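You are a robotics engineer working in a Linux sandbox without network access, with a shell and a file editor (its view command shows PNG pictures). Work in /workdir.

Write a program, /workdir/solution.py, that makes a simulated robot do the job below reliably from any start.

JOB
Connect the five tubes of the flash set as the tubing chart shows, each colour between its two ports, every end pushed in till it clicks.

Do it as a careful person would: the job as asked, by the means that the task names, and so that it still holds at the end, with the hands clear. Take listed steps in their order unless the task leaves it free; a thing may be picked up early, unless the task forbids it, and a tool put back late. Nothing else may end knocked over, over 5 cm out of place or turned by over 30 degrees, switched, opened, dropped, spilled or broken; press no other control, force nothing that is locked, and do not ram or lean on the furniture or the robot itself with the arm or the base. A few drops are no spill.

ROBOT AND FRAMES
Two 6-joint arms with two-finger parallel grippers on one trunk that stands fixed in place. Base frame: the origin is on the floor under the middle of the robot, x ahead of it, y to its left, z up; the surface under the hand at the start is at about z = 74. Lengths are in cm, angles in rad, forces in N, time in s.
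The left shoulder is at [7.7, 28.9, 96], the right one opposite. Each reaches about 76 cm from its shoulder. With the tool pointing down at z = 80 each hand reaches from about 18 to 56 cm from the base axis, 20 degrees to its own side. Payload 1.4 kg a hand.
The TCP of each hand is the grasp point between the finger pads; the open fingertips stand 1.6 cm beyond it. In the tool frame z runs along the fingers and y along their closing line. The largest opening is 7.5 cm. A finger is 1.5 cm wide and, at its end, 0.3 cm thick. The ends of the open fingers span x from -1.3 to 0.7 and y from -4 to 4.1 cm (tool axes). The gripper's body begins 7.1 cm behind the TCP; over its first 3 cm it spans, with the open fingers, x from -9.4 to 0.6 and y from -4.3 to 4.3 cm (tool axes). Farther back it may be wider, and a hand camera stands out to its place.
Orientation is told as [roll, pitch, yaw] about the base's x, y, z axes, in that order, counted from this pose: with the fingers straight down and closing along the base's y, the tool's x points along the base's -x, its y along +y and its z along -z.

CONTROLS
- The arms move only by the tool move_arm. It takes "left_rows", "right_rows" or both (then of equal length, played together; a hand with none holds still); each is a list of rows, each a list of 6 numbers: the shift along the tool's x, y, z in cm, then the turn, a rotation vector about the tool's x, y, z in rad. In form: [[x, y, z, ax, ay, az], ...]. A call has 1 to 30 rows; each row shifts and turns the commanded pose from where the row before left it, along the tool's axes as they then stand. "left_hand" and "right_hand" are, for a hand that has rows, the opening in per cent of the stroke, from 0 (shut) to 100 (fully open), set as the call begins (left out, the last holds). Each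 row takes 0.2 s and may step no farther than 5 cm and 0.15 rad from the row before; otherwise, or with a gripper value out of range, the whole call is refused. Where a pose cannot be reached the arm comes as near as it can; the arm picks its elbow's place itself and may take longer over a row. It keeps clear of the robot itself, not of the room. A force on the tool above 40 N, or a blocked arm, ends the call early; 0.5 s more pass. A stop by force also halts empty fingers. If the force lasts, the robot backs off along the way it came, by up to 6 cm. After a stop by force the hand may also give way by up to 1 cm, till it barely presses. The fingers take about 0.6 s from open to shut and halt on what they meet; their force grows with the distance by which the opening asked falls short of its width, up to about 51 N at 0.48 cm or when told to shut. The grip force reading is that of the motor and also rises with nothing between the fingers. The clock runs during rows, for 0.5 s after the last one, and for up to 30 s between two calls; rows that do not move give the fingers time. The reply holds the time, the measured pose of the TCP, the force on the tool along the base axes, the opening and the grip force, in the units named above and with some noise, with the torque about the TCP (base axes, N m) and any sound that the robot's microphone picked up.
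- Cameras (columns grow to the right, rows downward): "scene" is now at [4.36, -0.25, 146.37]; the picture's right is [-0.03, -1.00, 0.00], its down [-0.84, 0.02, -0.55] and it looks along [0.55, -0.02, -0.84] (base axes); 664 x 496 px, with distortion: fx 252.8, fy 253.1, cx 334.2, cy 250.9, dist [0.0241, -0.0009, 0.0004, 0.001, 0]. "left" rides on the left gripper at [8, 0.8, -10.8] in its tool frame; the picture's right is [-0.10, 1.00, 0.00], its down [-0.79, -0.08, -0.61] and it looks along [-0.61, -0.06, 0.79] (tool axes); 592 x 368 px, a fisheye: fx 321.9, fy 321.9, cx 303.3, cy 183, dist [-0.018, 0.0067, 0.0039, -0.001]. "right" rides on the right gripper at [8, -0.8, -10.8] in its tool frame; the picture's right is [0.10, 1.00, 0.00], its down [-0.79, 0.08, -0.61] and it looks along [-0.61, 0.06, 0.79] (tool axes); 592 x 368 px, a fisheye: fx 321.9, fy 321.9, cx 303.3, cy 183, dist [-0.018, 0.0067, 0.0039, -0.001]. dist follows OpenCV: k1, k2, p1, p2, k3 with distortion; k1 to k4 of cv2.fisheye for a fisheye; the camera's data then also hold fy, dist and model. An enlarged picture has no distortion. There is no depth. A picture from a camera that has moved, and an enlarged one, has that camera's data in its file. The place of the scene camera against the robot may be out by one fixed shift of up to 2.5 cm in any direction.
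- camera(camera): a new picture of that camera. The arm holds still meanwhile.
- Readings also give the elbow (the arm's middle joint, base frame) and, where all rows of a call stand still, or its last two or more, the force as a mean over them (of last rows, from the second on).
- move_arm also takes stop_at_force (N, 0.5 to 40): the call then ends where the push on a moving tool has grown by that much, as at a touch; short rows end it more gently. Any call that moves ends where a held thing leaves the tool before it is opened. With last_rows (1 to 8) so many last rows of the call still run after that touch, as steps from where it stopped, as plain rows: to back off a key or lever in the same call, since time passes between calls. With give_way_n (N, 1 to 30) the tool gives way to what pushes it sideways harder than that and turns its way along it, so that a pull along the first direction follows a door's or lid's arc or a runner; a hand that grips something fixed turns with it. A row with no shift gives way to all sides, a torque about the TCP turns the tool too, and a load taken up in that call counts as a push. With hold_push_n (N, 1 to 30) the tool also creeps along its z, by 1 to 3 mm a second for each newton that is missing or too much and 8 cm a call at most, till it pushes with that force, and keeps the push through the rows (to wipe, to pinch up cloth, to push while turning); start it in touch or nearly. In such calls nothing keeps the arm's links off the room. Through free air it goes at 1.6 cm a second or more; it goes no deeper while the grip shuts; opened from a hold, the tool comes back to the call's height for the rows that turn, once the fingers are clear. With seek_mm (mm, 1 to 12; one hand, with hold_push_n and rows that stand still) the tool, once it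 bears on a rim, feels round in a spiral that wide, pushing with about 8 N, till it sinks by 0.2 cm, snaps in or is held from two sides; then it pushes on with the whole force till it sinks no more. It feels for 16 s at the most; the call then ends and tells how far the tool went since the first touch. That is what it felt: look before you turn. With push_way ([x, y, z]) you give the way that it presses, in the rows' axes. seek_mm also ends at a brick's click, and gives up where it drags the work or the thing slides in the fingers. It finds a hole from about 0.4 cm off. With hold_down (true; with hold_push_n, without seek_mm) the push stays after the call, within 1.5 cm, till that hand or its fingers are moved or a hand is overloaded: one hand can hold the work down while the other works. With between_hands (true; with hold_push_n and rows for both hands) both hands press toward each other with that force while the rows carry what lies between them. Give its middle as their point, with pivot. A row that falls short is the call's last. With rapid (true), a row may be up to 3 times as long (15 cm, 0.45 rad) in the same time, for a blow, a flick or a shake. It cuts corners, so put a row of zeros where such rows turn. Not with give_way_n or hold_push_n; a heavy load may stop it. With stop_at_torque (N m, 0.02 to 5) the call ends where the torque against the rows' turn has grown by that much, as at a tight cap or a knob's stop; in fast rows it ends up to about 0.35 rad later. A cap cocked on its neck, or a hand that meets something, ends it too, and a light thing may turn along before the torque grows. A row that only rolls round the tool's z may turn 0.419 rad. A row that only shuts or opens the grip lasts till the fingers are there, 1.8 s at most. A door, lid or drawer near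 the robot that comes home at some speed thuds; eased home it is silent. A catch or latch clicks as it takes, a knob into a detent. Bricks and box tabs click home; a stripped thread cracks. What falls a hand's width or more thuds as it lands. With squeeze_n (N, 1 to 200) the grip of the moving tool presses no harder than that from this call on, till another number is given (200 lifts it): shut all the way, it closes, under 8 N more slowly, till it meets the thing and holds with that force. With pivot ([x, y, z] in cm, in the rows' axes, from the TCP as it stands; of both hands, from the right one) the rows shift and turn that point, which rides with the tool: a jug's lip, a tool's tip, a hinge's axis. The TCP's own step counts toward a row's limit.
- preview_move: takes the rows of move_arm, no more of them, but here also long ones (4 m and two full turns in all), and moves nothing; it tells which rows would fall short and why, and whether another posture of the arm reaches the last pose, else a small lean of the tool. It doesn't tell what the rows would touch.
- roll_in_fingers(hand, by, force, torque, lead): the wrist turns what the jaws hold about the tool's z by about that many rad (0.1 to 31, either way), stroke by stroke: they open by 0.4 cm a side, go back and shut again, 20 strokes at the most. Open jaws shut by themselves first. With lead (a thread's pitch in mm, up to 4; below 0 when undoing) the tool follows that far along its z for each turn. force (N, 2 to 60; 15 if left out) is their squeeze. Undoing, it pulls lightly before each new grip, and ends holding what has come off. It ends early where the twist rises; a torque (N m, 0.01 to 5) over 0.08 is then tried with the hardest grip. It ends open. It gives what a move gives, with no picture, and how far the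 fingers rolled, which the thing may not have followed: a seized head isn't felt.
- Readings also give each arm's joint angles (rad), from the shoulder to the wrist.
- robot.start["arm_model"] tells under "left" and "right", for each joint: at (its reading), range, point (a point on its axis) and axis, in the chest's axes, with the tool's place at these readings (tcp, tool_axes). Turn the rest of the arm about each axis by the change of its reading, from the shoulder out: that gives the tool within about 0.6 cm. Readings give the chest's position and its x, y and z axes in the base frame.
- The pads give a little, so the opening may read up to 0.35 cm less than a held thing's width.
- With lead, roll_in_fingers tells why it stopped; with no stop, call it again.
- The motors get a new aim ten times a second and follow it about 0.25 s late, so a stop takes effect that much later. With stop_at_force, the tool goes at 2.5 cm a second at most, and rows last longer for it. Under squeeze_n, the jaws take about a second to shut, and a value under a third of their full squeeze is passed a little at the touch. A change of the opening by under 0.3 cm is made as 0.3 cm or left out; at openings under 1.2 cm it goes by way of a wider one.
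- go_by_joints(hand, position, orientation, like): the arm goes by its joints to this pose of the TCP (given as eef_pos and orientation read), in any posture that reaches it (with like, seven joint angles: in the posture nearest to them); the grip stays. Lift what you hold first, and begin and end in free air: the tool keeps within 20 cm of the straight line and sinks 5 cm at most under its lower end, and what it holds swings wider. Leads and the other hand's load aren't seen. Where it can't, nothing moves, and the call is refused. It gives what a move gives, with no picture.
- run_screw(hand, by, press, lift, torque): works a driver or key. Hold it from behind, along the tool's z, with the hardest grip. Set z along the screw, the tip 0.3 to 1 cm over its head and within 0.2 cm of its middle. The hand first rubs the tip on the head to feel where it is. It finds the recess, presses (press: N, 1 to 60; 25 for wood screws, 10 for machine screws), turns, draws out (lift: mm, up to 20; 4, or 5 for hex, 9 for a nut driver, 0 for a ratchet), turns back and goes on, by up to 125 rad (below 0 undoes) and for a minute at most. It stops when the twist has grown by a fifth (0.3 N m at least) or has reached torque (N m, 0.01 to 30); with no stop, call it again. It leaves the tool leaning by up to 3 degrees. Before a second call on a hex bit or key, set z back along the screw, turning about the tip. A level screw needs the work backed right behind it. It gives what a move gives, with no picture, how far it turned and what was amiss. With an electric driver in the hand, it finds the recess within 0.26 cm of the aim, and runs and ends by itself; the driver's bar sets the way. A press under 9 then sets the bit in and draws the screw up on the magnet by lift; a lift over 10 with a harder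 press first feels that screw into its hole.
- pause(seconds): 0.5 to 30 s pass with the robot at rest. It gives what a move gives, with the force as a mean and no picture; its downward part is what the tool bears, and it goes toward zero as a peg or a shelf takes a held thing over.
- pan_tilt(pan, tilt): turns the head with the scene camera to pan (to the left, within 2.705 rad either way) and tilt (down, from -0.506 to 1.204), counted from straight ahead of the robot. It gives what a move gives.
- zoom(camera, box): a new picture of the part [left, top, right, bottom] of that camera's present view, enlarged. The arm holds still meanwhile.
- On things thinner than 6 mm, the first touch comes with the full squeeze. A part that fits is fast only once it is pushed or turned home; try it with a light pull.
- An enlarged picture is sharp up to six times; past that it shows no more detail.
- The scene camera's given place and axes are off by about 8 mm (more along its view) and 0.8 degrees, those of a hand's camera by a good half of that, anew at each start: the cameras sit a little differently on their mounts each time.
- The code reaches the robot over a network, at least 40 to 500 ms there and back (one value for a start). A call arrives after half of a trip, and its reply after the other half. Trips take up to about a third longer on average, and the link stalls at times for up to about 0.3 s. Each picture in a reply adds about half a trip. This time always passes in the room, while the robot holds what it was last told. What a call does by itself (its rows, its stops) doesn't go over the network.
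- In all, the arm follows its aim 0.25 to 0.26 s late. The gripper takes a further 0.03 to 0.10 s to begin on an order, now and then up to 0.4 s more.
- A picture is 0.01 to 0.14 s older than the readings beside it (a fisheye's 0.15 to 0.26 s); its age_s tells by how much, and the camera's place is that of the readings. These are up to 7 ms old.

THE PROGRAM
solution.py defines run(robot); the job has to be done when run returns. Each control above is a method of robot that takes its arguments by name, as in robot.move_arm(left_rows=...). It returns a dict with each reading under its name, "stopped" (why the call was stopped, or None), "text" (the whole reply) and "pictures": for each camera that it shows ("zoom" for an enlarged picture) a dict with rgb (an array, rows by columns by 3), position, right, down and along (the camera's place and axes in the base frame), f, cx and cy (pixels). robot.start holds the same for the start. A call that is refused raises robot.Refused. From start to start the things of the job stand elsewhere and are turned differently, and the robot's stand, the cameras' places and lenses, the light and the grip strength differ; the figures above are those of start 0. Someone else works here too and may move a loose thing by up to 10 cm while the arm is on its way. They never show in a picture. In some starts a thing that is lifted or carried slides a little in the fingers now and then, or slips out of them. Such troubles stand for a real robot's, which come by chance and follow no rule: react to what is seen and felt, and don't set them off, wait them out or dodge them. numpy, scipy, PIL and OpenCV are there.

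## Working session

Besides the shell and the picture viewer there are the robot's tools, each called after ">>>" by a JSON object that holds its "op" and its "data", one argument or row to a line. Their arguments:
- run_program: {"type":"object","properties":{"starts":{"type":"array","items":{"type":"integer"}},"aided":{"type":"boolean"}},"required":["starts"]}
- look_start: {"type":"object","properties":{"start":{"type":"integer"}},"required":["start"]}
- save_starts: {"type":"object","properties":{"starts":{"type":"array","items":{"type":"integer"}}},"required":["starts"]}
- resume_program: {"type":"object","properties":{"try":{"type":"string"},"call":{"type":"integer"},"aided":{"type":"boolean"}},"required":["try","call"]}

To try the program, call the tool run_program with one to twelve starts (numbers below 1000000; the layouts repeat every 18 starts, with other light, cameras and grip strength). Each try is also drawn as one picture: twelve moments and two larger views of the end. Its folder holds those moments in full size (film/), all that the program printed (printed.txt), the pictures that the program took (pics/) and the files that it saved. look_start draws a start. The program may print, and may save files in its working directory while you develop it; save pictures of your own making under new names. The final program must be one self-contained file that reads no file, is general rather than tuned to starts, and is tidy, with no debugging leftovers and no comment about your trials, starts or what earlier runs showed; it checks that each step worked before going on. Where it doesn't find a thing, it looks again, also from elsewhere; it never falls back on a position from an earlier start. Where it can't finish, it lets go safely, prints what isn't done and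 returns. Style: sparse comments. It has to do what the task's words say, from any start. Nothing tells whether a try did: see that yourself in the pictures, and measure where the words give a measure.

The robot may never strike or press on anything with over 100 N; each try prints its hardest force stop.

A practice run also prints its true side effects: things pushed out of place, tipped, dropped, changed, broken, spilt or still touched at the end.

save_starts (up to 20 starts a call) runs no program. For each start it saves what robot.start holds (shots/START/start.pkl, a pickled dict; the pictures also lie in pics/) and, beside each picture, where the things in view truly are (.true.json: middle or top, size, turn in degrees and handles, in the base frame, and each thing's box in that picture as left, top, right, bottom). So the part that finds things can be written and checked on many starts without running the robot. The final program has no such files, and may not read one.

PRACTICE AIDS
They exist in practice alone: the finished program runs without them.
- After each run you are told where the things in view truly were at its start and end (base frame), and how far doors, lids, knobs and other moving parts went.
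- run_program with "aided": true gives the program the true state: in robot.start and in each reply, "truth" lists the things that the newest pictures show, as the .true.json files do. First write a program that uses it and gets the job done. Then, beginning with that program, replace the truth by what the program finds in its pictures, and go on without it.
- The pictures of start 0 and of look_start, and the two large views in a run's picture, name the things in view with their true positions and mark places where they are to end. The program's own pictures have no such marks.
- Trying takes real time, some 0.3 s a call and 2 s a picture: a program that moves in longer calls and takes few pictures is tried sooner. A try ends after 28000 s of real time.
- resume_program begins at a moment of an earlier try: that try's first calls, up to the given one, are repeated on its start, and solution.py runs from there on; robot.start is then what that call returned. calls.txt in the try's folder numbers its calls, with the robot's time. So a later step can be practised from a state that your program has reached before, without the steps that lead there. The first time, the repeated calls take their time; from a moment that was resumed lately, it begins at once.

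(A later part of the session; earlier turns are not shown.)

View /workdir/tmp/m.png

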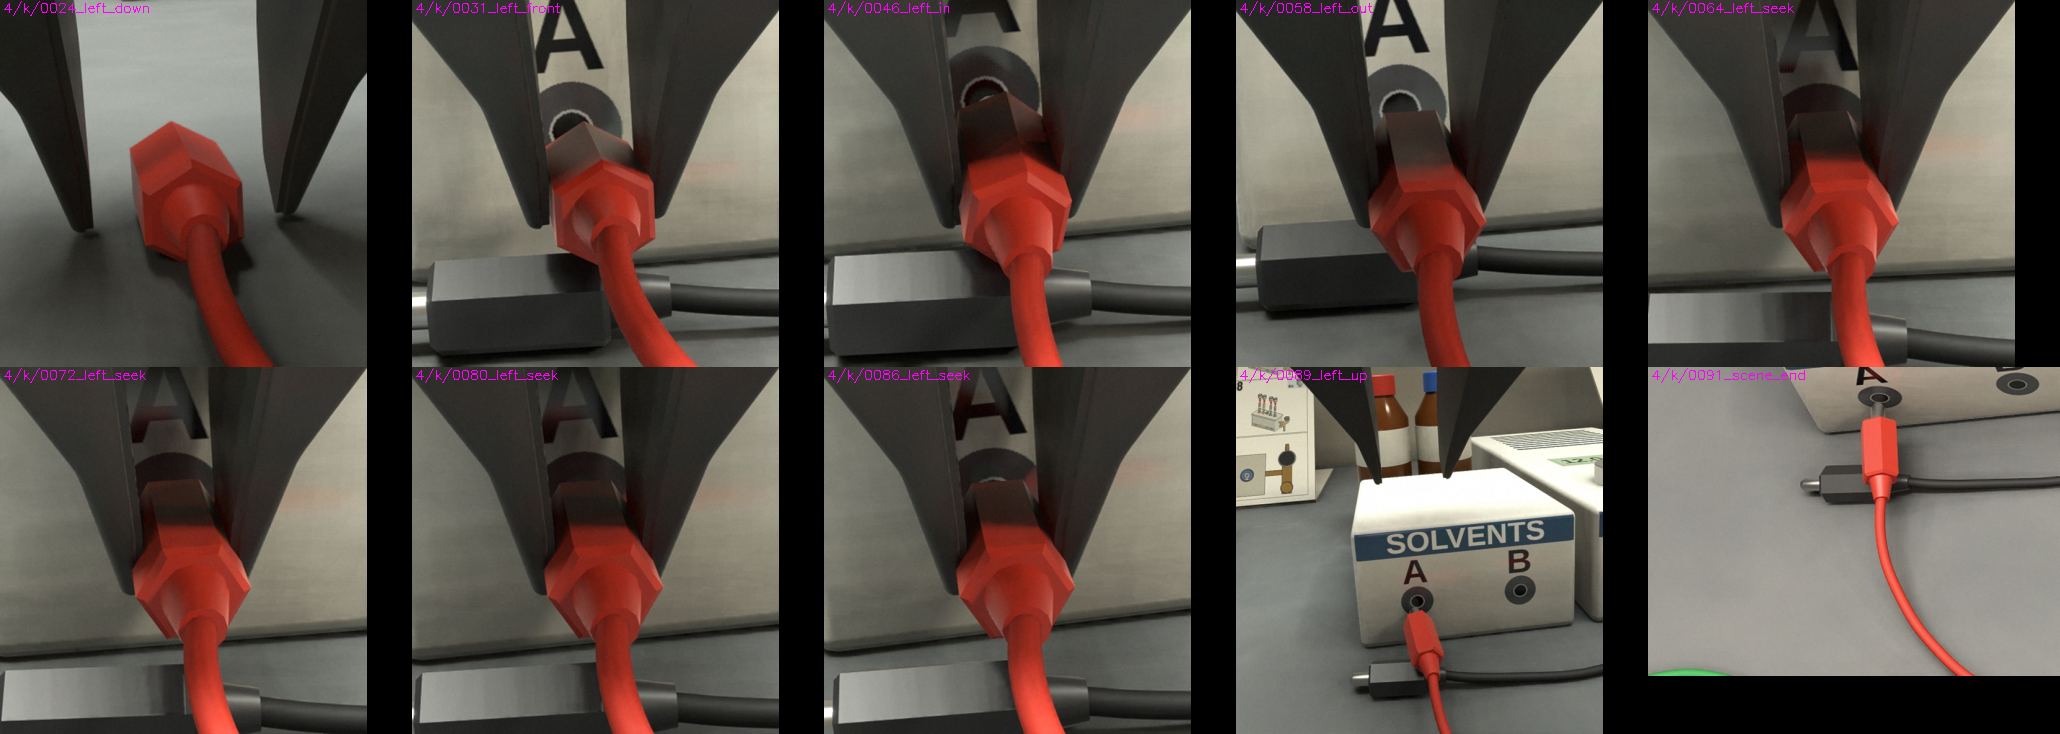

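```bash
cd /workdir; ls; cat core.py
```

```text
__pycache__
base.py
core.py
dev.py
mont.py
panel.py
pics
runs
shots
show.py
solution.py
start0
t1.py
t2.py
t3.py
t4.py
t5.py
t6.py
tmp
import cv2
import numpy as np
from scipy import ndimage
from scipy.optimize import least_squares
from scipy.spatial import cKDTree
from scipy.spatial.transform import Rotation

# Lengths are in cm. The set's frame: x into its front, y to the left from
# the port SOLVENTS A, z up from the bench.
PORTS = {"SOLVENTS A": 0.0, "SOLVENTS B": -5.6, "PUMP A": -12.8, "PUMP B": -18.3,
         "PUMP OUT": -23.8, "DETECTOR IN": -31.0, "DETECTOR OUT": -36.6,
         "COLUMN IN": -44.0, "COLUMN OUT": -49.6, "COLLECT IN": -57.8}
PORT_Y = np.array(list(PORTS.values()))
MODULES = [(3.2, -8.8), (-9.8, -26.8), (-27.8, -39.8), (-40.8, -52.8), (-53.8, -61.8)]
PORT_Z, RING, BAND, SET_TOP = 2.4, 0.835, (5.0, 6.4), 6.9
BENCH_Z = 74.0

HANDS = ("left", "right")
JOINTS = [0, 1, 3, 4, 5, 6]
DOWN = np.diag([-1.0, 1.0, -1.0])
X, Y, Z = np.eye(3)
STROKE = 7.5
TIP = np.array([0.6, 0.0, 1.6])
TIP_HALF = 0.13
STILL = [0.0] * 6


def vec(*v):
    return np.array(v, float)


def rot(v):
    return cv2.Rodrigues(np.asarray(v, float))[0]


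def rotvec(R):
    return Rotation.from_matrix(R).as_rotvec()


def unit(v):
    return v / np.linalg.norm(v, axis=-1, keepdims=True)


def skew(v):
    return np.array([[0, -v[2], v[1]], [v[2], 0, -v[0]], [-v[1], v[0], 0]])


def wrap(a):
    return (a + np.pi) % (2 * np.pi) - np.pi


def heading(yaw):
    return vec(np.cos(yaw), np.sin(yaw), 0)


def attitude(yaw, tilt, lean=0.0):
    """Fingers down, swung forward by tilt, leaning about the heading, turned to yaw."""
    return rot(yaw * Z) @ rot(lean * X) @ rot(-tilt * Y) @ DOWN


class View:
    """A picture with its camera's pose (R, t) in some frame."""

    def __init__(self, pic):
        self.rgb = np.asarray(pic["rgb"])
        self.R = Rotation.from_matrix(np.array([pic["right"], pic["down"], pic["along"]]).T).as_matrix()
        self.t = np.array(pic["position"], float)
        self.f = vec(pic["f"], pic.get("fy", pic["f"]))
        self.c = vec(pic["cx"], pic["cy"])
        self.model, self.dist = pic.get("model"), pic.get("dist")

    def at(self, R, t):
        other = object.__new__(View)
        other.__dict__.update(self.__dict__, R=R, t=t)
        return other

    def project(self, points):
        p = (np.asarray(points, float) - self.t) @ self.R
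        k = self.dist
        if self.model == "fisheye":
            r = np.hypot(p[..., 0], p[..., 1]) + 1e-9
            a = np.arctan2(r, p[..., 2])
            scale = a * (1 + k[0] * a**2 + k[1] * a**4 + k[2] * a**6 + k[3] * a**8) / r
        else:
            scale = 1 / np.maximum(p[..., 2], 1e-3)
            if self.model:
                r2 = np.minimum((p[..., 0]**2 + p[..., 1]**2) * scale**2, 9)
                scale = scale * (1 + k[0] * r2 + k[1] * r2**2)
        return p[..., :2] * scale[..., None] * self.f + self.c

    def rays(self, uv):
        xy = (np.asarray(uv, float) - self.c) / self.f
        return unit(np.concatenate([xy, np.ones_like(xy[..., :1])], -1)) @ self.R.T

    def box(self, points):
        uv = self.project(points)
        size = self.rgb.shape[1::-1]
        lo, hi = np.clip(uv.min(0), 0, size), np.clip(uv.max(0), 0, size)
        return [int(v) for v in (*lo, *np.ceil(hi))]

    def read(self, image, points):
        return sample(image, self.project(points))

    def brightness(self):
        return np.log(cv2.GaussianBlur(self.rgb[..., :2].astype(np.float32).mean(2), (0, 0), 0.8) + 12)


def sample(image, uv):
    uv = np.clip(uv, -9, 9999).astype(np.float32)
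    return cv2.remap(image, uv[..., 0], uv[..., 1], cv2.INTER_LINEAR, borderValue=(np.nan,) * 4)


def peaks(score, size, least):
    return np.argwhere((score == cv2.dilate(score, np.ones((size, size)))) & (score > least))


# ---- the set's front as a landmark ----

def front_edges():
    points, normals = [], []
    for y in PORT_Y:
        for a in np.arange(20) * np.pi / 10:
            n = vec(0, np.cos(a), np.sin(a))
            if n[2] < 0.9:
                points.append(vec(0, y, PORT_Z) + RING * n)
                normals.append(n)
    for left, right in MODULES:
        for y in np.arange(left - 0.6, right + 0.5, -0.5):
            points += [vec(0, y, BAND[0]), vec(0, y, BAND[1])]
            normals += [-Z, Z]
    return np.array(points), np.array(normals)


EDGE_POINTS, EDGE_NORMALS = front_edges()


def on_front(rays, R, t):
    d = rays @ R.T
    return t - d * (t[0] / d[:, 0])[:, None]


def find_rings(view, y_range, z_range, s=8):
    """Dark rings on the plane x = 0, as (y, z, score)."""
    ys, zs = np.arange(*y_range, 1 / s), np.arange(*z_range, 1 / s)
    y, z = np.meshgrid(ys, zs)
    flat = view.read(view.brightness(), np.stack([0 * y, y, z], -1))
    seen = np.isfinite(flat)
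    dz, dy = np.mgrid[-12:13, -12:13] / s
    r = np.hypot(dy, dz)
    ring = np.clip((r - RING) * s + 0.5, 0, 1).astype(np.float32)
    mask = ((r < 1.35) & (r > 0.4) & (dz < 1.05)).astype(np.float32)
    score = cv2.matchTemplate(np.nan_to_num(flat), ring, cv2.TM_CCOEFF_NORMED, mask=mask)
    score = np.nan_to_num(score, posinf=0, neginf=0)
    score[(cv2.erode(seen.astype(np.uint8), np.ones((21, 21)))[12:-12, 12:-12] == 0) | (score > 1)] = 0
    i, j = peaks(score, 9, 0.7).T
    return np.c_[ys[j + 12], zs[i + 12], score[i, j]]


def match_rings(rings, reach):
    """Pairs (port, ring) of the row of ports that fits the rings best."""
    best, pairs = 0, np.zeros((0, 2), int)
    scale, slope = [a.ravel() for a in np.meshgrid(np.arange(0.88, 1.125, 0.01), np.arange(-0.12, 0.125, 0.015))]
    for ring in rings:
        for y in PORT_Y:
            shift = np.linalg.norm(ring[:2] - [y, PORT_Z])
            if shift > reach:
                continue
            row = ring[:2] + np.stack([np.outer(scale, PORT_Y - y), np.outer(slope, PORT_Y - y)], -1)
            dist = np.linalg.norm(row[:, :, None] - rings[:, :2], axis=-1)
            near, which = dist.min(2), dist.argmin(2)
            value = (rings[which, 2] * np.clip(1 - near / 0.6, 0, 1)).sum(1) - 0.3 * shift / reach
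            k = value.argmax()
            if value[k] > best:
                best, pairs = value[k], np.c_[np.arange(len(PORT_Y)), which[k]][near[k] < 0.6]
    return pairs


def pose_from_rings(view, rings, pairs, spread):
    rays = (np.c_[np.zeros(len(pairs)), rings[pairs[:, 1], :2]] - view.t) @ view.R
    ports = np.c_[PORT_Y[pairs[:, 0]], np.full(len(pairs), PORT_Z)]

    def misfit(x):
        hit = on_front(rays, rot(x[3:]) @ view.R, view.t + x[:3])
        return np.r_[(hit[:, 1:] - ports).ravel() / 0.08, x / np.repeat(spread, 3)]

    x = least_squares(misfit, np.zeros(6)).x
    return view.at(rot(x[3:]) @ view.R, view.t + x[:3])


def fit_front(views, prior, spread, ranges=(0.5, 0.3, 0.15, 0.1)):
    """Camera pose from the edges of rings and bands in views that share it.

    Gives R, t, the information that the edges hold, and how many of them fit."""
    R, t = views[0].R, views[0].t
    images = [v.brightness() for v in views]
    for reach in ranges:
        steps = np.linspace(-reach - 0.06, reach + 0.06, 41)
        step = steps[1] - steps[0]
        w = max(1, round(0.06 / step))
        found = []
        for view, image in zip(views, images):
            profile = view.at(R, t).read(image, EDGE_POINTS[:, None] + steps[:, None] * EDGE_NORMALS[:, None])
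            rise = np.nan_to_num(profile[:, 2 * w:] - profile[:, :-2 * w])
            i, j = np.arange(len(rise)), rise.argmax(1)
            good = (rise[i, j] > 0.12) & (j > 0) & (j < rise.shape[1] - 1) & np.isfinite(profile).all(1)
            j = np.clip(j, 1, rise.shape[1] - 2)
            a, b, c = rise[i, j - 1], rise[i, j], rise[i, j + 1]
            offset = steps[j + w] + step * 0.5 * (a - c) / np.minimum(a - 2 * b + c, -1e-6)
            found.append(np.c_[i, offset][good])
        index, offset = np.vstack(found).T
        if len(index) < 12:
            return R, t, np.zeros((6, 6)), 0
        points, normals = EDGE_POINTS[index.astype(int)], EDGE_NORMALS[index.astype(int)]
        rays = (points + offset[:, None] * normals - t) @ R

        def miss(x):
            return ((on_front(rays, rot(x[3:]) @ R, t + x[:3]) - points) * normals).sum(1)

        def misfit(x):
            e = miss(x) / (reach / 3)
            away = np.r_[t + x[:3] - prior.t, rotvec(rot(x[3:]) @ R @ prior.R.T)]
            return np.r_[np.sign(e) * np.sqrt(np.log1p(e * e)), away / np.repeat(spread, 3)]

        x = least_squares(misfit, np.zeros(6)).x
        fits = np.abs(miss(x)) < 0.04
        slope = np.array([(miss(x + d) - miss(x))[fits] / 1e-4 for d in 1e-4 * np.eye(6)])
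        R, t = rot(x[3:]) @ R, t + x[:3]
    return R, t, slope @ slope.T / 0.04**2, int(fits.sum())


def sight_front(view, reach, spread):
    """fit_front for one view whose pose may be out by reach at the front."""
    rings = find_rings(view, (-68, 10), (-5, 11))
    pairs = match_rings(rings, reach)
    if not len(pairs):
        return view.R, view.t, np.zeros((6, 6)), 0
    return fit_front([pose_from_rings(view, rings, pairs, spread)], view, spread)


def find_fingertips(views, gap):
    """Shift of the hand camera on its mount, from views given in the tool's frame."""
    view = views[0]
    backlit = np.sort([v.rgb.astype(np.float32).max(2) for v in views], 0)[-2]
    rays, tips = [], []
    for side in (-1, 1):
        tip = TIP + side * (gap / 2 + TIP_HALF) * Y
        half = 1.5 * view.f[0] / np.linalg.norm(tip - view.t)
        steps = np.arange(-half, half, 0.25)
        uv = view.project(tip) + np.stack(np.meshgrid(steps, steps), -1)
        patch = sample(backlit, uv)
        dark, bright = np.percentile(patch, [3, 60])
        labels, _ = ndimage.label(ndimage.binary_opening(patch < dark + 0.4 * (bright - dark), iterations=2))
        finger = labels == np.bincount(labels[labels > 0]).argmax()
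        point = uv[finger]
        rays.append(view.rays(point[point[:, 1] < point[:, 1].min() + half * 0.05].mean(0)))
        tips.append(tip)
    across = [np.eye(3) - np.outer(r, r) for r in rays]
    return np.linalg.solve(sum(across), sum(a @ p for a, p in zip(across, tips))) - view.t


# ---- arms ----

class Chain:
    """Kinematics of one arm in the base frame."""

    def __init__(self, start, hand):
        model, chest = start["arm_model"][hand], np.array(start["chest position"])
        self.at = np.array(model["at"])[JOINTS]
        self.low, self.high = np.array(model["range"])[JOINTS].T
        self.points = np.array(model["point"])[JOINTS] + chest
        self.axes = unit(np.array(model["axis"])[JOINTS])
        self.tcp = np.array(model["tcp"]) + chest
        self.tool = Rotation.from_matrix(np.array(model["tool_axes"]).T).as_matrix()

    def forward(self, q):
        R, t = np.eye(3), np.zeros(3)
        points, axes = np.empty((6, 3)), np.empty((6, 3))
        for i in range(6):
            points[i], axes[i] = R @ self.points[i] + t, R @ self.axes[i]
            R = R @ rot(self.axes[i] * (q[i] - self.at[i]))
            t = points[i] - R @ self.points[i]
        return R @ self.tcp + t, R @ self.tool, points, axes

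    def inverse(self, p, R, q, margin=0.0):
        for _ in range(40):
            here, turned, points, axes = self.forward(q)
            error = np.r_[p - here, 20 * cv2.Rodrigues(R @ turned.T)[0].ravel()]
            if np.linalg.norm(error) < 0.02:
                break
            jac = np.vstack([np.cross(axes, here - points).T, 20 * axes.T])
            step = np.linalg.solve(jac.T @ jac + 0.5 * np.eye(6), jac.T @ error)
            moved = np.clip(q + step * min(1, 0.4 / np.abs(step).max()), self.low + margin, self.high - margin)
            if np.abs(moved - q).max() < 1e-4:
                break
            q = moved
        return q, np.linalg.norm(error)

    def weight(self, q):
        """Rough gravity torques (N m), by which the joints sag."""
        _, R, points, axes = self.forward(q)
        centres = [points[1], points[1:3].mean(0), points[2:4].mean(0), points[4], points[5], points[5] + 3 * R[:, 2]]
        moments = vec(0, 1.2, 1.0, 0.35, 0.35, 0.6)[:, None] * 0.0981
        return np.array([np.cross((moments * (centres - points[i]))[i:].sum(0), -Z) @ axes[i] for i in range(6)])


class Calibration:
    """Where the set stands, and how each arm's true pose differs from its readings.

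    x: the set's origin and yaw; then for each hand its joints' offsets, their sag
    under load, and a small shift and turn of the hand itself."""

    ARM_SPREAD = np.r_[[0.02, 0.02, 0.02, 0.04, 0.03, 0.03], [1e-5, 0.002, 0.002, 0.012, 0.012, 1e-5],
                       [0.1] * 3, [0.006] * 3]

    def __init__(self, chains, origin, yaw):
        self.chains, self.sightings = chains, []
        self.prior = np.r_[origin[:2], BENCH_Z, yaw, np.zeros(36)]
        self.spread = np.r_[2.0, 2.0, 0.4, 0.015, self.ARM_SPREAD, self.ARM_SPREAD]
        self.x = self.prior.copy()

    @staticmethod
    def part(hand):
        return slice(4, 22) if hand == "left" else slice(22, 40)

    def true_pose(self, hand, p, R, q):
        """The hand's pose in the set's frame, from its readings."""
        chain, x = self.chains[hand], self.x[self.part(hand)]
        p0, R0 = chain.forward(q)[:2]
        p1, R1 = chain.forward(q + x[:6] + x[6:12] * chain.weight(q))[:2]
        p, R = p1 + R1 @ R0.T @ (p - p0), R1 @ R0.T @ R
        back = rot(-self.x[3] * Z)
        return back @ (p + R @ x[12:15] - self.x[:3]), back @ R @ rot(x[15:])

    def in_base(self, p, R):
        turn = rot(self.x[3] * Z)
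        return turn @ p + self.x[:3], turn @ R

    def add(self, hand, reading, mount, R, t, information):
        loose = np.diag(np.repeat([0.07, 0.003], 3)**2)
        weight = information @ np.linalg.inv(np.eye(6) + loose @ information)
        self.sightings.append((hand, reading, mount, R, t, weight))
        for _ in range(3):
            normal, pull = np.diag(self.spread**-2), (self.prior - self.x) / self.spread**2
            for sighting in self.sightings:
                error, jac, weight = self.linearise(*sighting)
                trust = 1 / max(1, np.sqrt(abs(error @ weight @ error)) / 5)
                normal += trust * jac.T @ weight @ jac
                pull += trust * jac.T @ weight @ error
            self.x += np.linalg.solve(normal, pull)

    def linearise(self, hand, reading, mount, R, t, weight):
        p, turned = self.true_pose(hand, *reading)
        camera = p + turned @ mount[1]
        back = rot(-self.x[3] * Z)
        _, _, points, axes = self.chains[hand].forward(reading[2])
        points, axes = (points - self.x[:3]) @ back.T, axes @ back.T
        joints = np.vstack([np.cross(axes, camera - points).T, axes.T])
        jac = np.zeros((6, 40))
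        jac[:3, :3], jac[:, 3] = -back, -np.r_[np.cross(Z, camera), Z]
        jac[:, self.part(hand)] = np.c_[joints, joints * self.chains[hand].weight(reading[2]),
                                        np.vstack([turned, np.zeros((3, 3))]),
                                        np.vstack([skew(p - camera) @ turned, turned])]
        return np.r_[t - camera, rotvec(R @ (turned @ mount[0]).T)], jac, weight


def rows_between(p0, R0, p1, R1, step, turn):
    spin = rotvec(R0.T @ R1)
    n = int(max(1, np.ceil(np.linalg.norm(p1 - p0) / step), np.ceil(np.linalg.norm(spin) / turn)))
    return [np.r_[(R0 @ rot(spin * i / n)).T @ (p1 - p0) / n, spin / n].tolist() for i in range(n)]


class Arm:
    def __init__(self, rig, hand):
        self.rig, self.hand = rig, hand
        self.side = 1 if hand == "left" else -1
        self.chain = Chain(rig.state, hand)
        self.aim = self.reading()[:2]
        self.fisheye = self.in_tool(rig.state["pictures"][hand])
        self.shift = np.zeros(3)

    def sense(self, name):
        return np.array(self.rig.state[f"{self.hand}_{name}"], float)

    def reading(self):
        R = Rotation.from_euler("xyz", self.sense("orientation")).as_matrix() @ DOWN
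        return self.sense("eef_pos"), R, self.sense("joint angles")[JOINTS]

    def pose(self):
        return self.rig.calibration.true_pose(self.hand, *self.reading())

    def in_tool(self, picture):
        view, (p, R, _) = View(picture), self.reading()
        return view.at(R.T @ view.R, R.T @ (view.t - p))

    def mount(self):
        return self.fisheye.R, self.fisheye.t + self.shift

    def look(self, box):
        """An enlarged picture, with its camera in the hand's frame."""
        return View(self.rig.zoom(self.hand, box)).at(*self.mount())

    def look_at(self, point, half):
        corners = point + half * (np.array([[-1, -1, 0], [-1, 1, 0], [1, -1, 0], [1, 1, 0]]) @ self.fisheye.R.T)
        return self.look(self.fisheye.at(*self.mount()).box(corners))

    def in_set(self, view):
        p, R = self.pose()
        return view.at(R @ view.R, p + R @ view.t)

    def seed(self, p, R):
        """Joint angles near those that give this pose of the base frame."""
        to = p - self.chain.points[0]
        bearing = np.arctan2(to[1], to[0])
        twist = wrap(np.arctan2(-R[0, 1], R[1, 1]) - bearing)
        return vec(-self.side * bearing, 0.5, 1.9, 0.4, np.pi / 2, np.clip(self.side * twist, -1.8, 1.8))

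    def solve(self, p, R, margin=0.0):
        """The reading at which the hand truly has this pose, and by how much it falls short."""
        calibration = self.rig.calibration
        want_p, want_R = calibration.in_base(p, R)
        read_p, read_R, q = want_p, want_R, self.seed(want_p, want_R)
        for _ in range(3):
            q, short = self.chain.inverse(read_p, read_R, q, margin)
            got_p, got_R = calibration.in_base(*calibration.true_pose(self.hand, read_p, read_R, q))
            read_p, read_R = read_p + want_p - got_p, want_R @ got_R.T @ read_R
        return read_p, read_R, short

    def play(self, rows, gap=None, **options):
        if gap is not None:
            options[f"{self.hand}_hand"] = float(np.clip(100 * gap / STROKE, 0, 100))
        for i in range(0, len(rows), 30):
            reply = self.rig.call("move_arm", **{f"{self.hand}_rows": rows[i:i + 30]}, **options)
            if reply["stopped"]:
                break
        return reply

    def drive(self, poses, step=4.0, turn=0.13, rest=0, **options):
        """Through poses given as readings. False if the move was stopped."""
        rows = []
        for pose in poses:
            rows += rows_between(*self.aim, *pose, step, turn)
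            self.aim = pose
        if self.play(rows + [STILL] * rest, **options)["stopped"]:
            self.aim = self.reading()[:2]
            return False
        return True

    def move(self, *poses, **options):
        """Through true poses of the set's frame."""
        return self.drive([self.solve(*pose)[:2] for pose in poses], **options)

    def settle(self, p, R, within=0.08, tries=3):
        """Works off what the soft joints leave undone."""
        for _ in range(tries):
            here, turned = self.pose()
            if np.linalg.norm(p - here) < within and np.linalg.norm(rotvec(R @ turned.T)) < 0.02:
                break
            turn = rot(self.rig.calibration.x[3] * Z)
            self.drive([(self.aim[0] + turn @ (p - here), rot(turn @ rotvec(R @ turned.T)) @ self.aim[1])], rest=1)
        return np.linalg.norm(p - self.pose()[0])


class Rig:
    def __init__(self, robot):
        self.robot, self.state = robot, robot.start
        self.arms = {hand: Arm(self, hand) for hand in HANDS}
        self.calibration = None

    def call(self, name, **arguments):
        reply = getattr(self.robot, name)(**arguments)
        if "left_eef_pos" in reply:
            self.state = reply
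        return reply

    def zoom(self, camera, box):
        return self.call("zoom", camera=camera, box=box)["pictures"]["zoom"]
```

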